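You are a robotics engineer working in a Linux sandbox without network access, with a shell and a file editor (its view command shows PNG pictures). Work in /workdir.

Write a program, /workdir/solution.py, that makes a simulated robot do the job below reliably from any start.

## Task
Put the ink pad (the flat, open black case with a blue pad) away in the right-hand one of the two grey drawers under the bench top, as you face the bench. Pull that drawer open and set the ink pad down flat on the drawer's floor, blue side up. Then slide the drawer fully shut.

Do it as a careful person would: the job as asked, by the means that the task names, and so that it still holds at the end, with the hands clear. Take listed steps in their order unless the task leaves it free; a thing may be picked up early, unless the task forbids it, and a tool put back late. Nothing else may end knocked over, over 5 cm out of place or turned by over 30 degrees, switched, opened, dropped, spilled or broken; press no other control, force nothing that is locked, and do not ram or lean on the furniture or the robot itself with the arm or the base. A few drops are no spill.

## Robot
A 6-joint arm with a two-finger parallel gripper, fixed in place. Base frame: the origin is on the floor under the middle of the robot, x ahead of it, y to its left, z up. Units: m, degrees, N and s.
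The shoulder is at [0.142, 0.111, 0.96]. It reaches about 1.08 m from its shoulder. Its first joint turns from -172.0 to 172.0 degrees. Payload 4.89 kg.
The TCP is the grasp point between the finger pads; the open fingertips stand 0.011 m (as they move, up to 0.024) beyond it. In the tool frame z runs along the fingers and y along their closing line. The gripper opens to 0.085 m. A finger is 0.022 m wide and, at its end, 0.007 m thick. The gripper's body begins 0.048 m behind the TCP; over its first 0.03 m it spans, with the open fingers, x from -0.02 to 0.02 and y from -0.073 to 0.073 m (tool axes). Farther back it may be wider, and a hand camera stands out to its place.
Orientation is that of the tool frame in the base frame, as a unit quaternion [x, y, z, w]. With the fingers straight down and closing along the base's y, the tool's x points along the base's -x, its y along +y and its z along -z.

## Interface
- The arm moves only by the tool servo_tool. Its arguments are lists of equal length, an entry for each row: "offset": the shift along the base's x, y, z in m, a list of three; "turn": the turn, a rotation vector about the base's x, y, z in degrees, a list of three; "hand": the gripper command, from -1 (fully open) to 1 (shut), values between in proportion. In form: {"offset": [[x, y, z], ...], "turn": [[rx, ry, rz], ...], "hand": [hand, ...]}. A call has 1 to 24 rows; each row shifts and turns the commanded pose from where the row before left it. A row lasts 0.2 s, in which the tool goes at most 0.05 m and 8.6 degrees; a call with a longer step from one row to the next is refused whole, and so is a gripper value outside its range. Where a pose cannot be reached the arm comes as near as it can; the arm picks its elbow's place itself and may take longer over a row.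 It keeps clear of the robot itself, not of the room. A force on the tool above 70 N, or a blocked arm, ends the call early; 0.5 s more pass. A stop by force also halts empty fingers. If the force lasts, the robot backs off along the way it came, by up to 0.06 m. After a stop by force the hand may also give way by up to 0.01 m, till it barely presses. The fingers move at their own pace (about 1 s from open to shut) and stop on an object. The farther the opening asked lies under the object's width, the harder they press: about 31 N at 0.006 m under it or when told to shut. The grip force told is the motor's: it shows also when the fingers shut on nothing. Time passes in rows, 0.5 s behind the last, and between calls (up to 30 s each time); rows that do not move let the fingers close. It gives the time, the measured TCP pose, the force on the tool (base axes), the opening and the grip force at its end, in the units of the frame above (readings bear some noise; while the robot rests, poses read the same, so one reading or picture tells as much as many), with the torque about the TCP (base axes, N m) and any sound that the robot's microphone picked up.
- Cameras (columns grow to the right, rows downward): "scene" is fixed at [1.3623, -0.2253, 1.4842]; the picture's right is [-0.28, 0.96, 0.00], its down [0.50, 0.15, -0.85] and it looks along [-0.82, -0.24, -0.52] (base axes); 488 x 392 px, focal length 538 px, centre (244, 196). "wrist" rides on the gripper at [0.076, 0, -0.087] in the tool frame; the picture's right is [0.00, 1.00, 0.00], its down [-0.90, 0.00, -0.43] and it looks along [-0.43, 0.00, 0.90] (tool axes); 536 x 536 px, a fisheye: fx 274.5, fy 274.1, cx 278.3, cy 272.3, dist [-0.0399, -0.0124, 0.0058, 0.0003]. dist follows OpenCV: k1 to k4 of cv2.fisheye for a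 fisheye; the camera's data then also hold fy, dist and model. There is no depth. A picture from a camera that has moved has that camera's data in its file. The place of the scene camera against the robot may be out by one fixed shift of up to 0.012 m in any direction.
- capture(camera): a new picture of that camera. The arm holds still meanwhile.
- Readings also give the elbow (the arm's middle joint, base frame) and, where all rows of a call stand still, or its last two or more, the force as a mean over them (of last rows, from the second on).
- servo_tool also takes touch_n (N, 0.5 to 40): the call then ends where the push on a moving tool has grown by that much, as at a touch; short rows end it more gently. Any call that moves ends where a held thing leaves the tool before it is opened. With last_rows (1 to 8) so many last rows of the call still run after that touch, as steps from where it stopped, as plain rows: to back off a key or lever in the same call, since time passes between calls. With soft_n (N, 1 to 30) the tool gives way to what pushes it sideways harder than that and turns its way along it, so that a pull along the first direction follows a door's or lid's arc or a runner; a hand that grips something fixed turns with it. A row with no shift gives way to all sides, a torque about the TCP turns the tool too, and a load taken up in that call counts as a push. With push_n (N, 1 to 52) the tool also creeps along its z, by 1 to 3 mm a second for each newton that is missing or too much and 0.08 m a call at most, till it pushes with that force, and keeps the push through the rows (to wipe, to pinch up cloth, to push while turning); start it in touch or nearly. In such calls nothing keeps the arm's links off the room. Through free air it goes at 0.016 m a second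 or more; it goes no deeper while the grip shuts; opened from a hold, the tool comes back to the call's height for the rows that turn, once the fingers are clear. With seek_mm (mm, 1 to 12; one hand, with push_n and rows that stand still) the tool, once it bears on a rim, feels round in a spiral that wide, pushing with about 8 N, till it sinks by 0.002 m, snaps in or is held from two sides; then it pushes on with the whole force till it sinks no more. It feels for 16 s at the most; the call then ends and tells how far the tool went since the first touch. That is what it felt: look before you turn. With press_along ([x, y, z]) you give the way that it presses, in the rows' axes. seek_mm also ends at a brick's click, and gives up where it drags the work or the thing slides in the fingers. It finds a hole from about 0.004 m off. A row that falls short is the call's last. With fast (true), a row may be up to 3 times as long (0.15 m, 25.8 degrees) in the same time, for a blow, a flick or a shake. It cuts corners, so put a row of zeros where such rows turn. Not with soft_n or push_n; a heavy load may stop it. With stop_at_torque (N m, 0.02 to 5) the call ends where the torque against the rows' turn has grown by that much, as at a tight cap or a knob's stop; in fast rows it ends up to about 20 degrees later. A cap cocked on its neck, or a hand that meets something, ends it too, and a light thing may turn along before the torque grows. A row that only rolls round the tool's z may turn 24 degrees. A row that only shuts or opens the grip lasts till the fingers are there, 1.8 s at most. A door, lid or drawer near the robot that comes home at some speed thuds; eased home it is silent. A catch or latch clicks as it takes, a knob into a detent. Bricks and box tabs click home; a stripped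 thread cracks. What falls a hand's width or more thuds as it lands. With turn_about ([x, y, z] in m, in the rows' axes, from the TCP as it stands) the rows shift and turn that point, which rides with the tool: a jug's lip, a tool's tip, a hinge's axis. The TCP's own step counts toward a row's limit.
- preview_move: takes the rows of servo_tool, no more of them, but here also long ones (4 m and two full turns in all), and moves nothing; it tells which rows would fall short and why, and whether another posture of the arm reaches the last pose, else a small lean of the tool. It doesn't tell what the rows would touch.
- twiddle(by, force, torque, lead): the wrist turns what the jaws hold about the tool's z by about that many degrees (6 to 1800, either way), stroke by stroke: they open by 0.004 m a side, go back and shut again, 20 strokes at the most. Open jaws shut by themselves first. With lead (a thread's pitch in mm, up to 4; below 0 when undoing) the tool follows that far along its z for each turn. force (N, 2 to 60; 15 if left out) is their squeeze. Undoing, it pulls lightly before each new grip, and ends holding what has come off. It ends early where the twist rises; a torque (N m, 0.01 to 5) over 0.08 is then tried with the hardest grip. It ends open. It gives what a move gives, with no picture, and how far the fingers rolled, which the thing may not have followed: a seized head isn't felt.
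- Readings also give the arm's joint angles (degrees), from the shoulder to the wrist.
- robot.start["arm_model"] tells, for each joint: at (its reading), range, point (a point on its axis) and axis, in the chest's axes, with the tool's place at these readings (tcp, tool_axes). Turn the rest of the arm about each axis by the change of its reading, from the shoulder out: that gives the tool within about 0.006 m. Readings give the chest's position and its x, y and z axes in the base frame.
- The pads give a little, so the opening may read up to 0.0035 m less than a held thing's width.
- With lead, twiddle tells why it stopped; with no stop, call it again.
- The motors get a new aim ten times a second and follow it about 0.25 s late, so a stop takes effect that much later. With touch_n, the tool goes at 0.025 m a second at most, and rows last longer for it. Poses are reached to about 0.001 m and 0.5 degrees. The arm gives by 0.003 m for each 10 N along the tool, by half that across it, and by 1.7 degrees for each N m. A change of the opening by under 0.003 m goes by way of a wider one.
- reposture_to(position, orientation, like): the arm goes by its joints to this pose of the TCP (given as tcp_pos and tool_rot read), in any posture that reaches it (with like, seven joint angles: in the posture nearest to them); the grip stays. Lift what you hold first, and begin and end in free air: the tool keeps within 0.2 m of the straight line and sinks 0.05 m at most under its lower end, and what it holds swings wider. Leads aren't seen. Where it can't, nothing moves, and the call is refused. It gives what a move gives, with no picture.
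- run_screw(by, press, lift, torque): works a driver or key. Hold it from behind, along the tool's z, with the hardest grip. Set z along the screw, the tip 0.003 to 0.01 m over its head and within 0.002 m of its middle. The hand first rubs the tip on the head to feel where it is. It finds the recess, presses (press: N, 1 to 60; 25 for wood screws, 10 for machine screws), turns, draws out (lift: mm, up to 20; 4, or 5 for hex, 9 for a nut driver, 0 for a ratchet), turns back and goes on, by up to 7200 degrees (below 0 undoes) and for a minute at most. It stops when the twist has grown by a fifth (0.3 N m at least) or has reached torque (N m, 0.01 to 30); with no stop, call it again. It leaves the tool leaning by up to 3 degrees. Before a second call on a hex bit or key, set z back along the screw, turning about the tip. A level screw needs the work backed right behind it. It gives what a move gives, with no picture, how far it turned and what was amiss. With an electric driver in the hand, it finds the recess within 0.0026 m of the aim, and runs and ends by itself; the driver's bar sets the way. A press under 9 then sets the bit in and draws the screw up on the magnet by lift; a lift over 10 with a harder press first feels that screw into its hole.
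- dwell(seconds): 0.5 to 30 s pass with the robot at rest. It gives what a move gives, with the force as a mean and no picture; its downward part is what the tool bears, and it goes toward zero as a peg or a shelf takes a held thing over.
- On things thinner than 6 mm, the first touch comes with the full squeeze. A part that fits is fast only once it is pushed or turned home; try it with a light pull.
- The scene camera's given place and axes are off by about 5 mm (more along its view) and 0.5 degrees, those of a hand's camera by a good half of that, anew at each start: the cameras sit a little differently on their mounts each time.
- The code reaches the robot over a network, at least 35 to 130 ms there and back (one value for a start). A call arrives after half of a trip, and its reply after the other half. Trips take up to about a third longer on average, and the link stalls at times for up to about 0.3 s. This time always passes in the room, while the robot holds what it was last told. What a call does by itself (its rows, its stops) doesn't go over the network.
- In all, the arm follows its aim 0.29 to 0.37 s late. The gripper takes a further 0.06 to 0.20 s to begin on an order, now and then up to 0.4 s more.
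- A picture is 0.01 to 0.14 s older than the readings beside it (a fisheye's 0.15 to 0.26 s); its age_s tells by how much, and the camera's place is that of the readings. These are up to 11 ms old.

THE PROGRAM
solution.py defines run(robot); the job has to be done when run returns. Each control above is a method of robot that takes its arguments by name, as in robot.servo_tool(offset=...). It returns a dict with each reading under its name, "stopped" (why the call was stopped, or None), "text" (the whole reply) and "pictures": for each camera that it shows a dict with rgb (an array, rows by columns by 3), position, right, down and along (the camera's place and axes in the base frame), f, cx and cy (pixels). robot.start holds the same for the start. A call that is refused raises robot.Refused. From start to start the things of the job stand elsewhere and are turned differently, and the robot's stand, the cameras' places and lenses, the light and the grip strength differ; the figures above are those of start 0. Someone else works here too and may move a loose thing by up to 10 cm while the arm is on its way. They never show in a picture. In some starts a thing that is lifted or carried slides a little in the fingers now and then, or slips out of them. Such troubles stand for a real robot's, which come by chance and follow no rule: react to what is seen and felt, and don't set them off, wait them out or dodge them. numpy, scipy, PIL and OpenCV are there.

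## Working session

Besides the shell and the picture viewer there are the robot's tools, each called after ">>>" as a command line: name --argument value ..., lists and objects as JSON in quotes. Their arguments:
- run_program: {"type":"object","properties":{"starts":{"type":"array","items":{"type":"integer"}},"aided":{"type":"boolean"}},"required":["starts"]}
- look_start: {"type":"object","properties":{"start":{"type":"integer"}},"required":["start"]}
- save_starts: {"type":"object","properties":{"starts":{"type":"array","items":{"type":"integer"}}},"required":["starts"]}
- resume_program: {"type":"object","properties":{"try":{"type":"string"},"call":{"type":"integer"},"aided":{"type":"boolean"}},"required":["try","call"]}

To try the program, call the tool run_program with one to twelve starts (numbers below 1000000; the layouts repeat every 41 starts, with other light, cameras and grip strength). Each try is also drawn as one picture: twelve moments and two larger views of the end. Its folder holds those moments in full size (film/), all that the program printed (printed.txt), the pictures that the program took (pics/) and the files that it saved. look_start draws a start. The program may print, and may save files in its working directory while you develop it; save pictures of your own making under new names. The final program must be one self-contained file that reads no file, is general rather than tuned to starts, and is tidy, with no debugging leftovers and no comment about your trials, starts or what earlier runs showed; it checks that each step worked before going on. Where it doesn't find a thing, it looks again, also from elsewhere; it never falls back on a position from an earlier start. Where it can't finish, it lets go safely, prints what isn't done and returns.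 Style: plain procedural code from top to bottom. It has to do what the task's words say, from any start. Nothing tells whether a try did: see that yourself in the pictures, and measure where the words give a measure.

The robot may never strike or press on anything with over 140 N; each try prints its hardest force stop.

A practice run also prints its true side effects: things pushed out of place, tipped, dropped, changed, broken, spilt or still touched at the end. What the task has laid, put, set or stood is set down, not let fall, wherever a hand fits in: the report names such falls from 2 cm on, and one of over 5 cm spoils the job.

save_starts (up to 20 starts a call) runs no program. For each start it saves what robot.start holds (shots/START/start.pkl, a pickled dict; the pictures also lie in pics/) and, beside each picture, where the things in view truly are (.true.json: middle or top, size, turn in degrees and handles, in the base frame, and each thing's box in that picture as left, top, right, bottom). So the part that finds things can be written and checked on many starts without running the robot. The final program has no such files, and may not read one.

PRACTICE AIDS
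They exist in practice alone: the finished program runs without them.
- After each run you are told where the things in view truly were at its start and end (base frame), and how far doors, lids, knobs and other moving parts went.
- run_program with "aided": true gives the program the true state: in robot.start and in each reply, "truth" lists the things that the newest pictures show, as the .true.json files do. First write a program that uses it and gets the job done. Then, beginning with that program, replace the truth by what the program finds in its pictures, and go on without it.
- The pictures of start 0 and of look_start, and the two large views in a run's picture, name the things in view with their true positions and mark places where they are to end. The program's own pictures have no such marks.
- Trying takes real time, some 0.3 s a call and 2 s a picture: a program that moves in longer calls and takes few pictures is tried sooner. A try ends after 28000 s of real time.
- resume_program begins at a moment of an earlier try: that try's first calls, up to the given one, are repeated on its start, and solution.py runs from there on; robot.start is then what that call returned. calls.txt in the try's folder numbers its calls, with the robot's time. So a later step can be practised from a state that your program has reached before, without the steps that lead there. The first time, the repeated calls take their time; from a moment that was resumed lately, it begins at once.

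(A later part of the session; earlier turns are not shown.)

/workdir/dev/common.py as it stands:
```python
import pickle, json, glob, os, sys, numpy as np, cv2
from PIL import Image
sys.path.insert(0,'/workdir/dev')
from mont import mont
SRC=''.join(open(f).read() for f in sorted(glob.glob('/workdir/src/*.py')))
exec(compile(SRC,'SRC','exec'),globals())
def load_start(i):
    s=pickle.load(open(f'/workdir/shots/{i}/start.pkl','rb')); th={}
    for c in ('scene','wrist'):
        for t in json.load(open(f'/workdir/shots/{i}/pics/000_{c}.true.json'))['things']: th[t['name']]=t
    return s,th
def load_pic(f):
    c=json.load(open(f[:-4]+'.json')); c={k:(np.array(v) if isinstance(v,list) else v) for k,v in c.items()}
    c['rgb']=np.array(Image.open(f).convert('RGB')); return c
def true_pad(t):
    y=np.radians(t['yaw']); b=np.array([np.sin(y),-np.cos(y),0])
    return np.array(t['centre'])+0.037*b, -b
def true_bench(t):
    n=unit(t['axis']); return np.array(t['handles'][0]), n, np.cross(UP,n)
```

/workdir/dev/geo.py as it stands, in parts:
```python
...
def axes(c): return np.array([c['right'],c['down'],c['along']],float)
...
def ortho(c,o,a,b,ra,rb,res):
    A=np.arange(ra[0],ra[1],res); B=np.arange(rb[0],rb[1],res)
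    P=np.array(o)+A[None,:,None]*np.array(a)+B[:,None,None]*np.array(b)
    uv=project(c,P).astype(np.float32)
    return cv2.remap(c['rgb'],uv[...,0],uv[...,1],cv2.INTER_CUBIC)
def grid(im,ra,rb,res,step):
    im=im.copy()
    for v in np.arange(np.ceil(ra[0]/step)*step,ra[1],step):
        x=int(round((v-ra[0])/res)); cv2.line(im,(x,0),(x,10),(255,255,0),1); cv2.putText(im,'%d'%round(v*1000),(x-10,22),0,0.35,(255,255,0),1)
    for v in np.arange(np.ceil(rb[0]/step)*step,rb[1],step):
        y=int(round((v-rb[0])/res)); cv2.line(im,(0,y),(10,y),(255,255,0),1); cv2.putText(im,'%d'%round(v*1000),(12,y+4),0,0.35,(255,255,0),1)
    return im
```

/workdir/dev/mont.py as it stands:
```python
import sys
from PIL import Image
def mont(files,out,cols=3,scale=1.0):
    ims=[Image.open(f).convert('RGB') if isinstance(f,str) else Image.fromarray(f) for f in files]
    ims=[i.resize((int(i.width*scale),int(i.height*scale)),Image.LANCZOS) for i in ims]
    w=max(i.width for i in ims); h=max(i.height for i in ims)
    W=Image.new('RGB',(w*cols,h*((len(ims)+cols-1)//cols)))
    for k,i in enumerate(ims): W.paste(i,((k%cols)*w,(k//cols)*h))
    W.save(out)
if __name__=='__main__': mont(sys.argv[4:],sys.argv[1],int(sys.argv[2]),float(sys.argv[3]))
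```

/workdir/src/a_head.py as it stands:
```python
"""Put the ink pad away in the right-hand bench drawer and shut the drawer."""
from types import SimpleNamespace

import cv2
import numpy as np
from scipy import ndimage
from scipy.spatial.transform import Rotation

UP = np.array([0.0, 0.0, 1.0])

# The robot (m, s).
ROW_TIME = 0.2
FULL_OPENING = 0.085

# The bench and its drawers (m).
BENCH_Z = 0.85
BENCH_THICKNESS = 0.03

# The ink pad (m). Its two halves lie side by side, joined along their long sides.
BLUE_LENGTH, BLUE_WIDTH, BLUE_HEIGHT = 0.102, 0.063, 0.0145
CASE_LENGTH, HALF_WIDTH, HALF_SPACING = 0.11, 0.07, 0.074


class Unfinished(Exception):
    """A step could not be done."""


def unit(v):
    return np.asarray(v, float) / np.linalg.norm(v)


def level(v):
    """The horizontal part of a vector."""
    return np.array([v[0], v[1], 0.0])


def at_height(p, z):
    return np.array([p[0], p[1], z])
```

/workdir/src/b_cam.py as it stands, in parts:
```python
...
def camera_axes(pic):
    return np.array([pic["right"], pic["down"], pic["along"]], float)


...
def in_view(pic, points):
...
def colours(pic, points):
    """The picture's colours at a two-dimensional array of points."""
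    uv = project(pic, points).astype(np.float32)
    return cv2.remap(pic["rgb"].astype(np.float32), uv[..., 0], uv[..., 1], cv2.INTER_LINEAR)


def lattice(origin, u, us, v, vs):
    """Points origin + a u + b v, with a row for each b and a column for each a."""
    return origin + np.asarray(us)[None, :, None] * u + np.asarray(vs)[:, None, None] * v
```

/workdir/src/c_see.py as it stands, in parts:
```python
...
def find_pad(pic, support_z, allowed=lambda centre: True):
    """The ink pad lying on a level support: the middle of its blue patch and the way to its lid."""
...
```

View /workdir/dev/v.png

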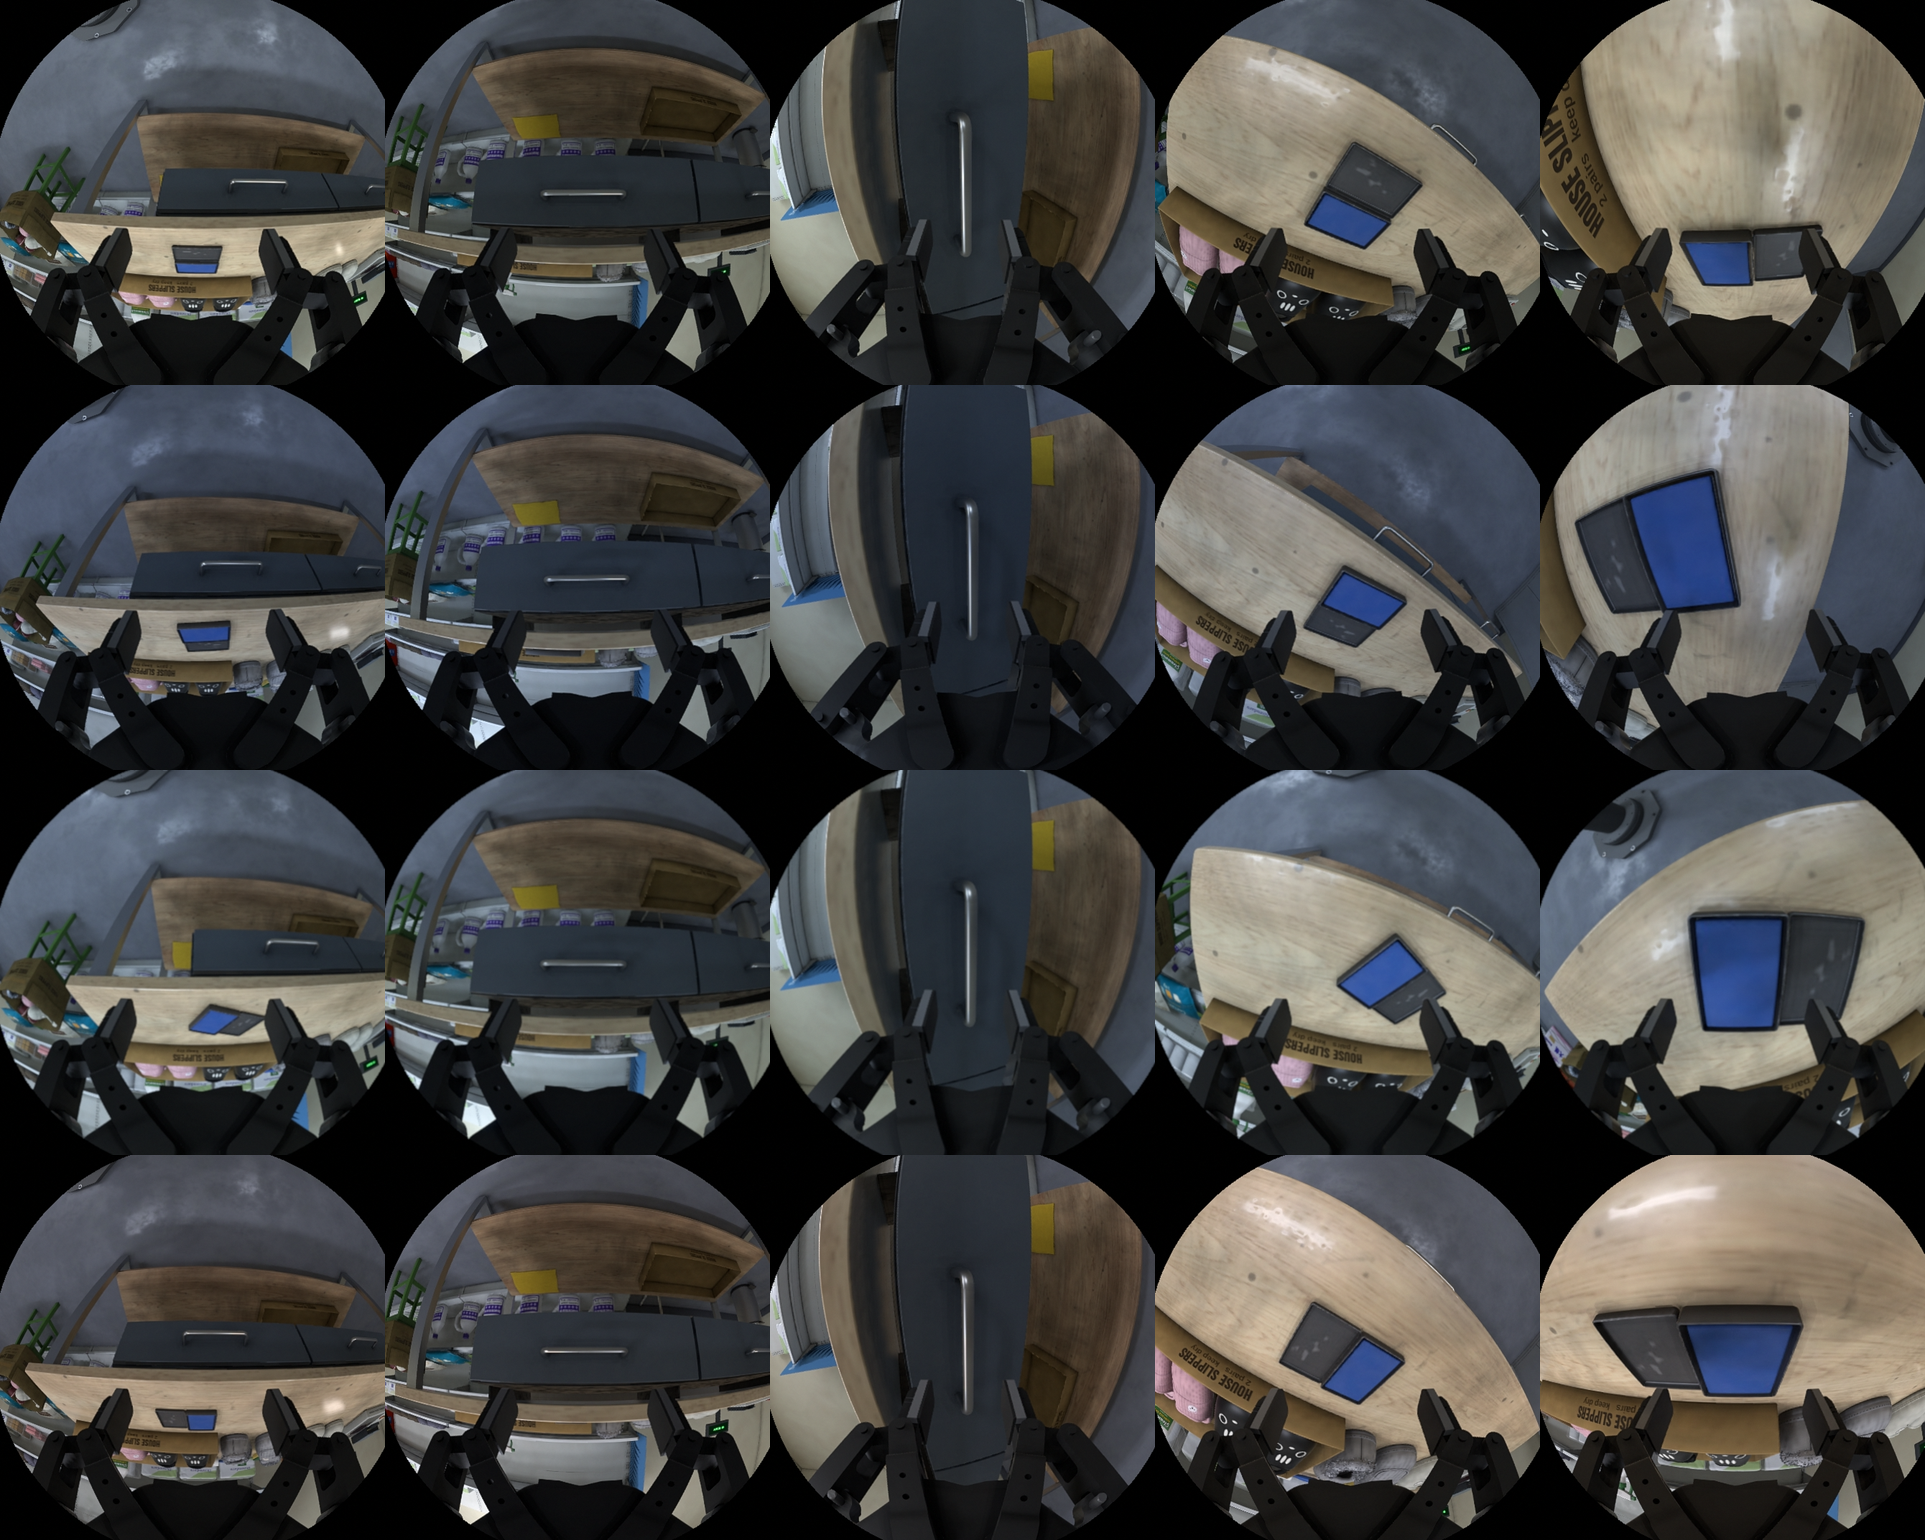

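```bash
cd /workdir; python3 - <<'E'
s=open('src/a_head.py').read()
s=s.replace('''BENCH_THICKNESS = 0.03
''','''HANDLE_LENGTH, HANDLE_STANDOFF = 0.14, 0.036
DRAWER_WIDTH = 0.46
''').replace('''FULL_OPENING = 0.085
''','''FULL_OPENING = 0.085
FINGER_HALF_WIDTH, OPEN_TIP = 0.011, 0.011
''')
open('src/a_head.py','w').write(s)
E
cat >> src/c_see.py <<'E'

def find_bars(pic, origin, out, sideways, heights):
    """Bright level bars of a handle's length on a dark ground, looked for in an upright plane."""
    right = np.cross(UP, out)
    cell = 0.002
    us, vs = np.arange(*sideways, cell), np.arange(*heights, cell / 2)
    points = lattice(origin, right, us, UP, vs)
    rgb = colours(pic, points)
    grey = np.log(rgb.mean(-1) + 10)
    ground = np.maximum(np.roll(grey, 13, 0), np.roll(grey, -13, 0))
    ridge = ndimage.maximum_filter1d(ndimage.uniform_filter1d(grey, 5, 0) - ground, 5, 0)
    ridge *= in_view(pic, points)
    steady = ndimage.percentile_filter(ridge, 25, size=(1, int(0.85 * HANDLE_LENGTH / cell)))
    beyond = ndimage.uniform_filter1d(np.maximum(ridge, 0), 20, 1)
    reach = int((HANDLE_LENGTH / 2 + 0.04) / cell)
    score = steady - np.maximum(np.roll(beyond, reach, 1), np.roll(beyond, -reach, 1))
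    score[:25], score[-25:], score[:, :reach], score[:, -reach:] = 0, 0, 0, 0
    bars = []
    while score.max() > 0.12:
        row, col = np.unravel_index(score.argmax(), score.shape)
        strength = score.max()
        score[max(row - 40, 0):row + 40, max(col - reach * 2, 0):col + reach * 2] = 0
        profile = np.median(grey[row - 20:row + 21, col - 22:col + 23], axis=1)
        dark = max(profile[:5].mean(), profile[-5:].mean())
        lit = np.flatnonzero(profile > dark + 0.3 * (profile.max() - dark))
        middle = row - 20 + (lit[0] + lit[-1]) / 2
        line = grey[int(middle) - 3:int(middle) + 4, col - reach:col + reach + 1].max(0)
        ends = np.flatnonzero(line > dark + 0.4 * (np.median(line[reach - 20:reach + 20]) - dark))
        length = (ends[-1] - ends[0]) * cell
        tint = np.median(rgb[[row - 20, row + 20], col - 22:col + 23].reshape(-1, 3), axis=0)
        if 0.7 < length / HANDLE_LENGTH < 1.4 and tint[2] >= tint[0]:
            u = us[col - reach] + cell * (ends[0] + ends[-1]) / 2
            bars.append(origin + u * right + (vs[0] + middle * cell / 2) * UP)
            DBG.append((round(strength,2),round(length,3),int(lit[-1]-lit[0]),tint.round()))
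    return bars
DBG=[]

def front_goes_on(pic, handle, out, side):
    """Whether another drawer front adjoins this handle's drawer, on its right (1) or left (-1)."""
    face = handle - HANDLE_STANDOFF * out
    way = side * np.cross(UP, out)
    heights = np.linspace(-0.05, 0.02, 8)
    own = colours(pic, lattice(face, way, DRAWER_WIDTH / 2 - np.linspace(0.04, 0.08, 8), UP, heights))
    beside = colours(pic, lattice(face, way, DRAWER_WIDTH / 2 + np.linspace(0.04, 0.11, 8), UP, heights))
    tint = np.median(own.reshape(-1, 3), axis=0)
    DBG.append(round(float(np.median(abs(np.log((beside + 10) / (tint + 10))).max(-1))),2))
    return np.median(abs(np.log((beside + 10) / (tint + 10))).max(-1)) < 0.15


def crossing(sightings):
    """The point nearest to some lines of sight, each given by a camera's place and a point on it."""
    matrix, vector = np.zeros((3, 3)), np.zeros(3)
    for eye, point in sightings:
        way = unit(point - eye)
        across = (np.eye(3) - np.outer(way, way)) / np.linalg.norm(point - eye) ** 2
        matrix += across
        vector += across @ eye
    return np.linalg.solve(matrix, vector)


def camera_error(pic, tcp, axes, width):
    """How far the hand camera sits from its given place (its own axes), going by the open fingers."""
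    tip = np.linspace([0.7 * FINGER_HALF_WIDTH, 1, OPEN_TIP], [-0.7 * FINGER_HALF_WIDTH, 1, OPEN_TIP], 8)
    side = np.linspace([-FINGER_HALF_WIDTH, 1, OPEN_TIP - 0.004], [-FINGER_HALF_WIDTH, 1, OPEN_TIP - 0.024], 8)
    edges = np.vstack([np.vstack([tip, side]) * [1, s * width / 2, 1] for s in (1, -1)])
    outward = np.tile(np.repeat([[0, 0, 0.001], [-0.001, 0, 0]], 8, axis=0), (2, 1))
    inner, outer = (tcp + (edges + s * outward) @ axes.T for s in (-1.5, 1.5))
    best = np.zeros(3)
    for step, count in ((0.001, 10), (0.00025, 4)):
        span = step * np.arange(-count, count + 1)
        shifts = best + np.stack(np.meshgrid(span, span, span), -1).reshape(-1, 3)
        moved = (shifts @ camera_axes(pic))[:, None]
        light, dark = (np.log(colours(pic, p - moved).mean(-1) + 10) for p in (outer, inner))
        contrast = np.clip(light - dark, -0.3, 1.0).reshape(len(shifts), 4, 8).mean(-1)
        k = contrast.sum(-1).argmax()
        best = shifts[k]
    DBG.append(contrast[k].round(2))
    return best if contrast[k].min() > 0.12 else None

E
cat > dev/t2.py <<'E'
from common import *
import time
np.set_printoptions(suppress=True,linewidth=200)
for d in sorted(glob.glob('../runs/010_start*'))+sorted(glob.glob('../runs/011_start*')):
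    D={v:pickle.load(open(f'{d}/{v}.pkl','rb')) for v in ('v1','v2','v3','v4','v5') if os.path.exists(f'{d}/{v}.pkl')}
    h,n,rt=true_bench(D['v1']['T']['right bench drawer']); e,n1=D['v1']['edge']
    print(d[8:])
    sh=None
    for v in ('v1','v4','v5'):
        if v not in D: continue
        now=D[v]['now']; t=time.time(); DBG.clear()
        s=camera_error(D[v]['pic'],np.array(now['tcp_pos']),Rotation.from_quat(now['tool_rot']).as_matrix(),now['width'])
        print('  ',v,None if s is None else np.round(s*1000,1),DBG[0],end='')
        if sh is None: sh=s
    print()
    S=[]
    for v in ('v1','v2','v3'):
        if v not in D: continue
        pic=D[v]['pic']; pic['position']=pic['position']+sh@camera_axes(pic); DBG.clear(); t=time.time()
        if v=='v1': bars=find_bars(pic,e+0.02*n1,n1,(-0.9,0.7),(-0.25,-0.02))
        else: bars=find_bars(pic,g,n1,(-0.25,0.25),(-0.08,0.08))
        b=max(bars,key=lambda b:b@rt); S.append((pic['position'],b))
        g=crossing(S) if len(S)>1 else b
        if v!='v3': front_goes_on(pic,g,n1,1),front_goes_on(pic,g,n1,-1)
        print('  ',v,[np.round(1000*np.array([(b-h)@rt,(b-h)@n,(b-h)[2]])) for b in bars],'->',np.round(1000*np.array([(g-h)@rt,(g-h)@n,(g-h)[2]]),1),[x if np.isscalar(x) else (float(x[0]),x[1],x[2]) for x in DBG],'%.2f'%(time.time()-t))
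E
cd dev; python3 t2.py | sed 's/array//g; s/np.float64//g'
```

```text
010_start1
   v1 [ 3.3 -1.   1. ] [1.   0.92 0.99 0.92]   v4 [ 2.8  0.  -0.8] [1.   1.   0.88 0.44]   v5 [ 3.  -1.5 -0.2] [0.6  0.61 1.   0.93]
   v1 [([ 9., 15., 12.]), ([-432.,   12.,   11.])] -> [ 8.5 14.6 12. ] [(1.090000033378601, (0.128), 10), (0.46000000834465027, (0.114), 14), 0.45, 0.06] 0.21
   v2 [([ 1., 15.,  2.])] -> [ 1.3  0.8 -2.1] [(0.7699999809265137, (0.128), 8), 0.26, 0.04] 0.06
   v3 [([1., 1., 1.])] -> [1.7 2.  0.8] [(0.8899999856948853, (0.132), 3)] 0.05
010_start11
   v1 [-0.5  0.   1. ] [0.88 0.76 0.98 0.83]   v4 [-0.2 -1.   1.2] [0.57 0.95 0.95 0.5 ]   v5 [-0.5  0.2  1. ] [0.4  1.   0.99 1.  ]
   v1 [([ -9., -18., -19.])] -> [ -9.2 -17.7 -19. ] [(0.8100000023841858, (0.148), 14), 0.73, 0.04] 0.22
   v2 [([  2., -18.,  -4.])] -> [ 2.1 -2.8  0.1] [(0.7300000190734863, (0.146), 9), 0.29, 0.08] 0.05
   v3 [([-1., -3.,  0.])] -> [1.2 0.3 1.3] [(0.8500000238418579, (0.138), 4)] 0.05
010_start13
   v1 [-0.2  7.8  0.8] [0.98 1.   1.   1.  ]   v4 [-0.5  7.   0.8] [1.   1.   1.   0.81]   v5 [0.2 8.  0.5] [1.   1.   0.77 1.  ]
   v1 [([4., 6., 5.]), ([-453.,    8.,   12.])] -> [3.9 5.9 5. ] [(0.7300000190734863, (0.132), 12), (0.5, (0.142), 13), 0.46, 0.05] 0.23
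   v2 [([2., 6., 2.])] -> [2.3 1.9 0.7] [(0.75, (0.132), 8), 0.32, 0.04] 0.06
   v3 [([1., 2., 2.])] -> [2.2 3.6 2.1] [(0.8500000238418579, (0.13), 4)] 0.05
010_start16
   v1 [0.  2.3 4.5] [1.   0.91 0.99 0.86]   v4 [0.2 2.  5. ] [1.   0.99 0.88 0.76]   v5 [0.8 1.8 5.2] [1.   1.   0.51 1.  ]
   v1 [([  1.,  -4., -10.]), ([-477.,    0.,   -4.]), ([268.,  -6.,  75.])] -> [267.8  -5.7  74.5] [(0.9100000262260437, (0.138), 13), (0.4399999976158142, (0.146), 14), (0.23999999463558197, (0.108), 17), 0.95, 0.41] 0.18Traceback (most recent call last):
  File "/workdir/dev/t2.py", line 22, in <module>
    b=max(bars,key=lambda b:b@rt); S.append((pic['position'],b))
ValueError: max() iterable argument is empty
```

```bash
cd /workdir; python3 - <<'E'
s=open('src/c_see.py').read()
s=s.replace('''        tint = np.median(rgb[[row - 20, row + 20], col - 22:col + 23].reshape(-1, 3), axis=0)
        if 0.7 < length / HANDLE_LENGTH < 1.4 and tint[2] >= tint[0]:
''','''        around = np.log(rgb[[row - 22, row - 16, row + 16, row + 22], col - reach:col + reach] + 10).reshape(-1, 3)
        spread = np.percentile(abs(around - np.median(around, axis=0)).max(-1), 75)
        if 0.7 < length / HANDLE_LENGTH < 1.4 and spread < 0.2:
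''').replace("int(lit[-1]-lit[0]),tint.round()))","round(float(spread),2)))")
open('src/c_see.py','w').write(s)
E
cd dev; sed -i 's/(float(x\[0\]),x\[1\],x\[2\])/(round(float(x[0]),2),float(x[1]),x[2])/' t2.py; python3 t2.py | sed 's/array//g; s/np.float64//g' | tail -n +16
```

```text
010_start16
   v1 [0.  2.3 4.5] [1.   0.91 0.99 0.86]   v4 [0.2 2.  5. ] [1.   0.99 0.88 0.76]   v5 [0.8 1.8 5.2] [1.   1.   0.51 1.  ]
   v1 [([  1.,  -4., -10.]), ([-477.,    0.,   -4.])] -> [ 0.8 -3.6 -9.5] [(0.91, 0.138, 0.1), (0.44, 0.146, 0.12), 0.37, 0.05] 0.22
   v2 [([ 2., -4., -3.])] -> [ 1.7  4.2 -0.2] [(0.8, 0.138, 0.08), 0.3, 0.04] 0.06
   v3 [([5., 4., 4.])] -> [2.9 1.9 1.9] [(0.84, 0.126, 0.09)] 0.05
010_start2
   v1 [1.2 4.2 4.8] [1.   0.98 1.   0.87]   v4 [1.2 3.  5.5] [0.98 1.   1.   0.66]   v5 [1.2 3.8 5.2] [0.72 1.   1.   1.  ]
   v1 [([ -7., -31., -39.]), ([-538.,  -37.,  -45.])] -> [ -6.9 -31.2 -39.5] [(0.75, 0.15, 0.09), (0.48, 0.14, 0.08), 0.42, 0.06] 0.22
   v2 [([  1., -31.,  -8.])] -> [ 1.  -0.5  0.6] [(0.85, 0.148, 0.12), 0.33, 0.06] 0.06
   v3 [([-0., -1.,  1.])] -> [0.7 0.8 1.5] [(0.88, 0.134, 0.12)] 0.04
010_start27
   v1 [ 1.8 -3.5  4. ] [1.   0.97 1.   0.82]   v4 [ 1.5 -3.3  3.5] [1.   1.   0.58 0.64]   v5 [ 1.8 -3.3  3.5] [0.91 0.71 0.76 0.86]
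   v1 [([2., 4., 4.]), ([-459.,    8.,    8.])] -> [2.1 3.9 4. ] [(0.89, 0.132, 0.08), (0.46, 0.146, 0.12), 0.39, 0.04] 0.22
   v2 [([1., 4., 2.])] -> [1.4 1.4 1.3] [(0.71, 0.134, 0.05), 0.31, 0.03] 0.06
   v3 [([2., 1., 2.])] -> [1.7 0.5 1.7] [(0.81, 0.13, 0.08)] 0.05
010_start3
   v1 [-0.2  0.8  2.3] [1.   0.98 1.   0.88]   v4 [-0.2  1.2  2.5] [1.   1.   1.   0.31]   v5 [-0.2  1.5  2.5] [1.   1.   0.65 1.  ]
   v1 [([ 1., -1., -3.])] -> [ 1.3 -1.5 -3. ] [(0.82, 0.134, 0.08), 0.46, 0.06] 0.24
   v2 [([ 0., -1., -0.])] -> [ 0.9  0.1 -0.4] [(0.83, 0.134, 0.11), 0.3, 0.06] 0.05
   v3 [([1., 0., 2.])] -> [1.1 0.7 1.3] [(0.89, 0.132, 0.13)] 0.05
010_start30
   v1 [2.5 3.8 2.8] [0.96 0.99 1.   0.95]   v4 [2.  3.8 2. ] [0.73 1.   0.79 0.66]   v5 [2.5 3.3 2.3] [0.65 0.84 1.   0.66]
   v1 [([3., 6., 8.]), ([-460.,    4.,    8.])] -> [3.  6.  7.5] [(0.73, 0.134, 0.08), (0.58, 0.144, 0.11), 0.35, 0.06] 0.25
   v2 [([-0.,  6.,  3.])] -> [0.9 0.1 1.2] [(0.78, 0.13, 0.1), 0.31, 0.04] 0.06
   v3 [([-1.,  0.,  1.])] -> [0.4 2.6 2.1] [(0.86, 0.132, 0.11)] 0.06
010_start33
   v1 [ 1.   2.8 -3.8] [0.99 1.   0.99 1.  ]
   v1 [([ 2., 10., 10.]), ([-454.,    8.,   12.])] -> [1.7 9.7 9.5] [(0.75, 0.13, 0.1), (0.67, 0.138, 0.13), 0.24, 0.08] 0.25
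   v2 [([ 1., 10.,  3.])] -> [1.1 1.9 0.8] [(0.77, 0.13, 0.11), 0.24, 0.07] 0.06
010_start5
   v1 [-2.   1.  -2.5] [1.   0.99 1.   0.92]   v4 [-2.   1.  -2.8] [1.   1.   0.98 0.82]   v5 [-2.   1.5 -2.5] [0.88 0.76 0.69 1.  ]
   v1 [([ 5.,  9., 10.]), ([-468.,    5.,   -1.])] -> [ 5.   9.1 10. ] [(0.84, 0.132, 0.11), (0.44, 0.15, 0.1), 0.41, 0.07] 0.26
   v2 [([3., 9., 3.])] -> [3.  0.7 0.7] [(0.71, 0.132, 0.06), 0.28, 0.06] 0.06
   v3 [([3., 1., 2.])] -> [3.1 1.1 1.9] [(0.81, 0.132, 0.08)] 0.06
010_start7
   v1 [ 0.  -0.2 -2. ] [0.99 0.96 0.98 0.89]   v4 [ 0.5 -1.  -1.5] [1.   1.   1.   0.78]   v5 [ 0.  -1.2 -1.8] [0.98 1.   0.57 1.  ]
   v1 [([1., 3., 4.]), ([-468.,    2.,    2.])] -> [0.9 2.6 4. ] [(0.77, 0.136, 0.08), (0.55, 0.146, 0.08), 0.34, 0.05] 0.25
   v2 [([3., 3., 2.])] -> [2.1 0.5 1.5] [(0.7, 0.136, 0.06), 0.25, 0.05] 0.06
   v3 [([2., 0., 3.])] -> [2.2 0.9 2.7] [(0.83, 0.132, 0.08)] 0.05
010_start9
   v1 [-1.2  2.5  3.5] [0.98 0.92 1.   0.9 ]   v4 [-0.8  2.5  3. ] [1.   1.   0.97 0.77]   v5 [-0.5  1.   3. ] [0.96 0.81 0.39 1.  ]
   v1 [([ 1., -1., -1.])] -> [ 1.2 -0.6 -1. ] [(0.62, 0.14, 0.09), 0.47, 0.07] 0.25
   v2 [([ 1., -1.,  0.])] -> [1.4 0.5 0.7] [(0.81, 0.136, 0.09), 0.3, 0.07] 0.06
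   v3 [([1., 1., 3.])] -> [1.6 1.1 2.4] [(0.83, 0.132, 0.08)] 0.05
```

```bash
cd /workdir/dev; cat > t3.py <<'E'
from common import *
import time
np.set_printoptions(suppress=True,linewidth=200)
for d in sorted(glob.glob('../runs/010_start*')):
    D={v:pickle.load(open(f'{d}/{v}.pkl','rb')) for v in ('v1','v4','v5') if os.path.exists(f'{d}/{v}.pkl')}
    now=D['v1']['now']
    sh=camera_error(D['v1']['pic'],np.array(now['tcp_pos']),Rotation.from_quat(now['tool_rot']).as_matrix(),now['width'])
    print(d[12:],end='')
    for v in D:
        pic=D[v]['pic']; pic['position']=pic['position']+sh@camera_axes(pic)
        c,l=true_pad({t['name']:t for t in D[v]['truth']}['ink pad'])
        p=find_pad(pic,BENCH_Z)
        if p is None: print('  ',v,None,end=''); continue
        print('  ',v,np.round([(p.centre-c)@l*1000,(p.centre-c)@np.cross(l,UP)*1000],1),'%.1f'%np.degrees(np.arctan2(np.cross(l,p.lid)[2],l@p.lid)),np.round(np.array(p.size)*1000).astype(int),np.round(p.contrasts,2),end='')
    print()
E
python3 t3.py
```

```text
start1   v1 [11.2 -0.6] -1.8 [102  61] [0.6  0.18]   v4 [ 4.  -1.6] -0.4 [103  65] [0.6  0.12]   v5 [ 2.5 -3. ] -0.2 [100  62] [0.22 0.5 ]
start11   v1 [0.3 0.9] -0.1 [104  68] [0.54 0.02]   v4 [0.9 0.9] 0.5 [105  67] [0.53 0.03]   v5 [0.1 0.4] 0.6 [103  67] [0.53 0.08]
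start13   v1 [4.6 2.8] -0.3 [102  67] [0.04 0.57]   v4 [1.7 0.8] -0.2 [104  66] [0.03 0.51]   v5 [0.4 0.7] -0.5 [103  66] [0.1  0.53]
start16   v1 [-8.9 -1.9] -0.8 [103  67] [0.44 0.04]   v4 [-1.1  1. ] -0.1 [105  66] [0.6  0.03]   v5 [1.5 0.4] -0.2 [103  65] [0.53 0.07]
start2   v1 [-0.4  1.3] -0.5 [102  65] [0.6  0.02]   v4 [0.6 0.8] -0.2 [104  65] [0.53 0.1 ]   v5 [0.9 0.7] -1.2 [103  64] [0.52 0.08]
start27   v1 [0.8 1. ] -0.6 [93 66] [0.01 0.6 ]   v4 [1.4 0.2] 0.1 [103  66] [0.04 0.6 ]   v5 [ 0.7 -0.1] -0.3 [102  63] [0.02 0.56]
start3   v1 [0.  3.5] 0.1 [103  68] [0.03 0.6 ]   v4 [1.4 1.1] 0.4 [104  67] [0.02 0.6 ]   v5 [-0.2  0.9] 0.0 [102  67] [0.13 0.52]
start30   v1 [-0.9 -2.1] -0.4 [100  66] [0.6  0.01]   v4 [ 0.4 -0.1] -0.4 [103  67] [0.55 0.02]   v5 [ 1.5 -0.4] -1.0 [102  65] [0.55 0.08]
start33   v1 [0.7 4.1] -0.5 [101  66] [0.6  0.03]
start5   v1 [ 0.5 -0.2] 1.1 [106  69] [0.6  0.05]   v4 [0.7 1.5] 1.2 [104  67] [0.6  0.08]   v5 [0.  0.2] 0.8 [101  64] [0.6  0.03]
start7   v1 [1.4 0.2] 0.2 [104  68] [0.03 0.6 ]   v4 [ 2.  -0.4] 0.6 [104  67] [0.05 0.6 ]   v5 [ 0.7 -1.2] -0.2 [102  67] [0.1 0.6]
start9   v1 [-0.4 -0.2] -1.2 [104  67] [0.04 0.6 ]   v4 [0.5 0.2] -0.5 [103  66] [0.6  0.05]   v5 [ 1.8 -0.8] -0.2 [102  65] [0.53 0.07]
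```

```bash
cd /workdir/dev; cat > m3.py <<'E'
from common import *
import geo
def cal(D):
    now=D['now']; return camera_error(D['pic'],np.array(now['tcp_pos']),Rotation.from_quat(now['tool_rot']).as_matrix(),now['width'])
ims=[]
D=pickle.load(open('../runs/010_start16/v1.pkl','rb')); sh=cal(D); h,n,rt=true_bench(D['T']['right bench drawer'])
pic=pickle.load(open('../runs/010_start16/v4.pkl','rb'))['pic']; pic['position']=pic['position']+sh@camera_axes(pic)
ra=(-.25,.45); rb=(-.45,.05)
ims.append(geo.grid(geo.ortho(pic,at_height(h,.85),rt,n,ra,rb,.001),ra,rb,.001,.05))
ims.append(geo.grid(geo.ortho(pic,at_height(h,.92),rt,n,ra,rb,.001),ra,rb,.001,.05))
r=pickle.load(open('../runs/006_start8/f.pkl','rb')); now=r['state']; pic=r['pictures']['wrist']
sh=cal(dict(pic=pic,now=now)); print(sh); pic['position']=pic['position']+sh@camera_axes(pic)
h,n,rt=true_bench({t['name']:t for t in r['truth']}['right bench drawer']); ra=(-.3,.3); rb=(-.4,.05)
for z in (.653,.78): ims.append(geo.grid((255*(geo.ortho(pic,at_height(h,z),rt,n,ra,rb,.001)/255.)**.7).astype(np.uint8),ra,rb,.001,.05))
mont(ims,'v.png',2)
E
python3 m3.py
```

```text
[-0.002    0.0005   0.00175]
```

View /workdir/dev/v.png

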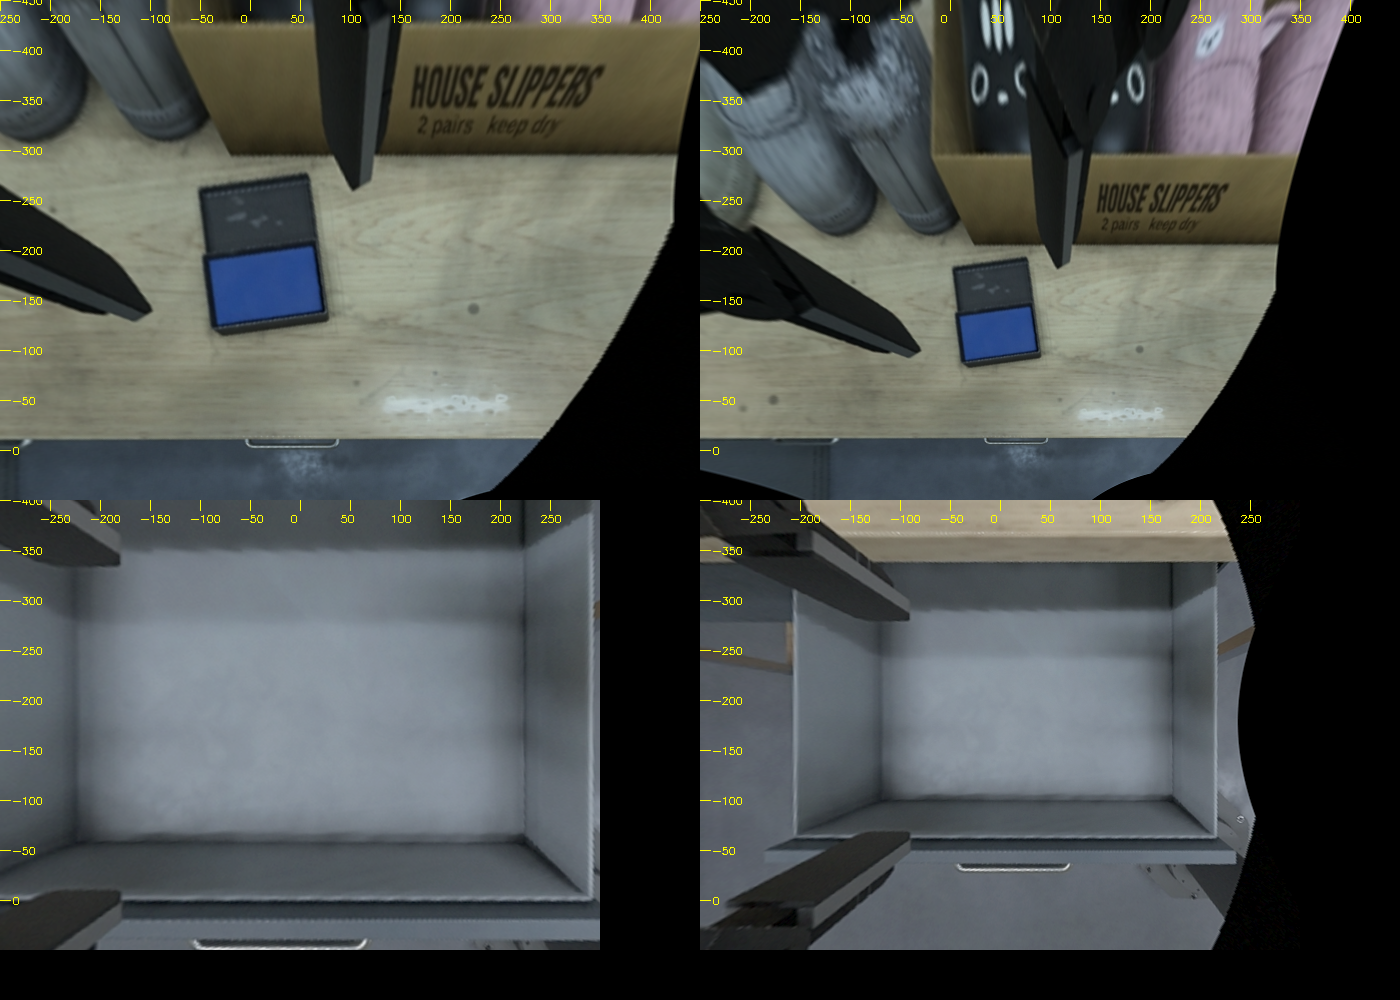

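```bash
cd /workdir; ls; ls src dev runs; cat src/a_head.py src/b_cam.py
```

```text
dev
pics
runs
shots
solution.py
src
start0
dev:
c1.py
common.py
e1.py
e2.py
e3.py
e4.py
e5.py
f1.py
geo.py
k1.py
kin.py
lib0.py
m1.py
m2.py
m3.py
m_scene_0.png
m_scene_12.png
m_scene_24.png
m_scene_36.png
m_wrist_0.png
m_wrist_12.png
m_wrist_24.png
m_wrist_36.png
mont.py
t1.py
t2.py
t3.py
tab.py
trace.py
v.png
v1.py

runs:
002_start1
005_start0
006_start8
007_start8
008_start8
010_start1
010_start11
010_start13
010_start16
010_start2
010_start27
010_start3
010_start30
010_start33
010_start5
010_start7
010_start9

src:
a_head.py
b_cam.py
c_see.py
d_arm.py
"""Put the ink pad away in the right-hand bench drawer and shut the drawer."""
from types import SimpleNamespace

import cv2
import numpy as np
from scipy import ndimage
from scipy.spatial.transform import Rotation

UP = np.array([0.0, 0.0, 1.0])

# The robot (m, s).
ROW_TIME = 0.2
FULL_OPENING = 0.085
FINGER_HALF_WIDTH, OPEN_TIP = 0.011, 0.011

# The bench and its drawers (m).
BENCH_Z = 0.85
HANDLE_LENGTH, HANDLE_STANDOFF = 0.14, 0.036
DRAWER_WIDTH = 0.46

# The ink pad (m). Its two halves lie side by side, joined along their long sides.
BLUE_LENGTH, BLUE_WIDTH, BLUE_HEIGHT = 0.102, 0.063, 0.0145
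CASE_LENGTH, HALF_WIDTH, HALF_SPACING = 0.11, 0.07, 0.074


class Unfinished(Exception):
    """A step could not be done."""


def unit(v):
    return np.asarray(v, float) / np.linalg.norm(v)


def level(v):
    """The horizontal part of a vector."""
    return np.array([v[0], v[1], 0.0])


def at_height(p, z):
    return np.array([p[0], p[1], z])


# ---------------------------------------------------------------- cameras

def camera_axes(pic):
    return np.array([pic["right"], pic["down"], pic["along"]], float)


def fisheye_gain(pic, angle):
    k = pic["dist"]
    a = angle ** 2
    return 1 + a * (k[0] + a * (k[1] + a * (k[2] + a * k[3])))


def project(pic, points):
    """Pixels of points in the base frame."""
    q = (np.asarray(points, float) - pic["position"]) @ camera_axes(pic).T
    if "dist" in pic:
        r = np.hypot(q[..., 0], q[..., 1]) + 1e-12
        angle = np.minimum(np.arctan2(r, q[..., 2]), 1.6)
        scale = angle * fisheye_gain(pic, angle) / r
    else:
        scale = 1 / np.maximum(q[..., 2], 1e-3)
    return np.stack([pic["cx"] + pic["f"] * scale * q[..., 0],
                     pic["cy"] + pic.get("fy", pic["f"]) * scale * q[..., 1]], -1)


def rays(pic, pixels):
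    """Lines of sight of pixels, in the base frame."""
    pixels = np.asarray(pixels, float)
    x = (pixels[..., 0] - pic["cx"]) / pic["f"]
    y = (pixels[..., 1] - pic["cy"]) / pic.get("fy", pic["f"])
    z = np.ones_like(x)
    if "dist" in pic:
        r = np.hypot(x, y) + 1e-9
        angle = r
        for _ in range(10):
            angle = r / fisheye_gain(pic, angle)
        z = r / np.tan(angle)
    v = np.stack([x, y, z], -1)
    return v / np.linalg.norm(v, axis=-1, keepdims=True) @ camera_axes(pic)


def onto_level(pic, pixels, z):
    """Where the lines of sight of pixels meet the level plane at height z."""
    v = rays(pic, pixels)
    return pic["position"] + v * ((z - pic["position"][2]) / np.minimum(v[..., 2:], -1e-3))


def in_view(pic, points):
    uv = project(pic, points)
    rows, cols = pic["rgb"].shape[:2]
    inside = (uv > 1).all(-1) & (uv[..., 0] < cols - 2) & (uv[..., 1] < rows - 2)
    if "dist" in pic:
        inside &= np.hypot(uv[..., 0] - pic["cx"], uv[..., 1] - pic["cy"]) < 0.98 * pic["f"]
    return inside


def colours(pic, points):
    """The picture's colours at a two-dimensional array of points."""
    uv = project(pic, points).astype(np.float32)
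    return cv2.remap(pic["rgb"].astype(np.float32), uv[..., 0], uv[..., 1], cv2.INTER_LINEAR)


def lattice(origin, u, us, v, vs):
    """Points origin + a u + b v, with a row for each b and a column for each a."""
    return origin + np.asarray(us)[None, :, None] * u + np.asarray(vs)[:, None, None] * v
```

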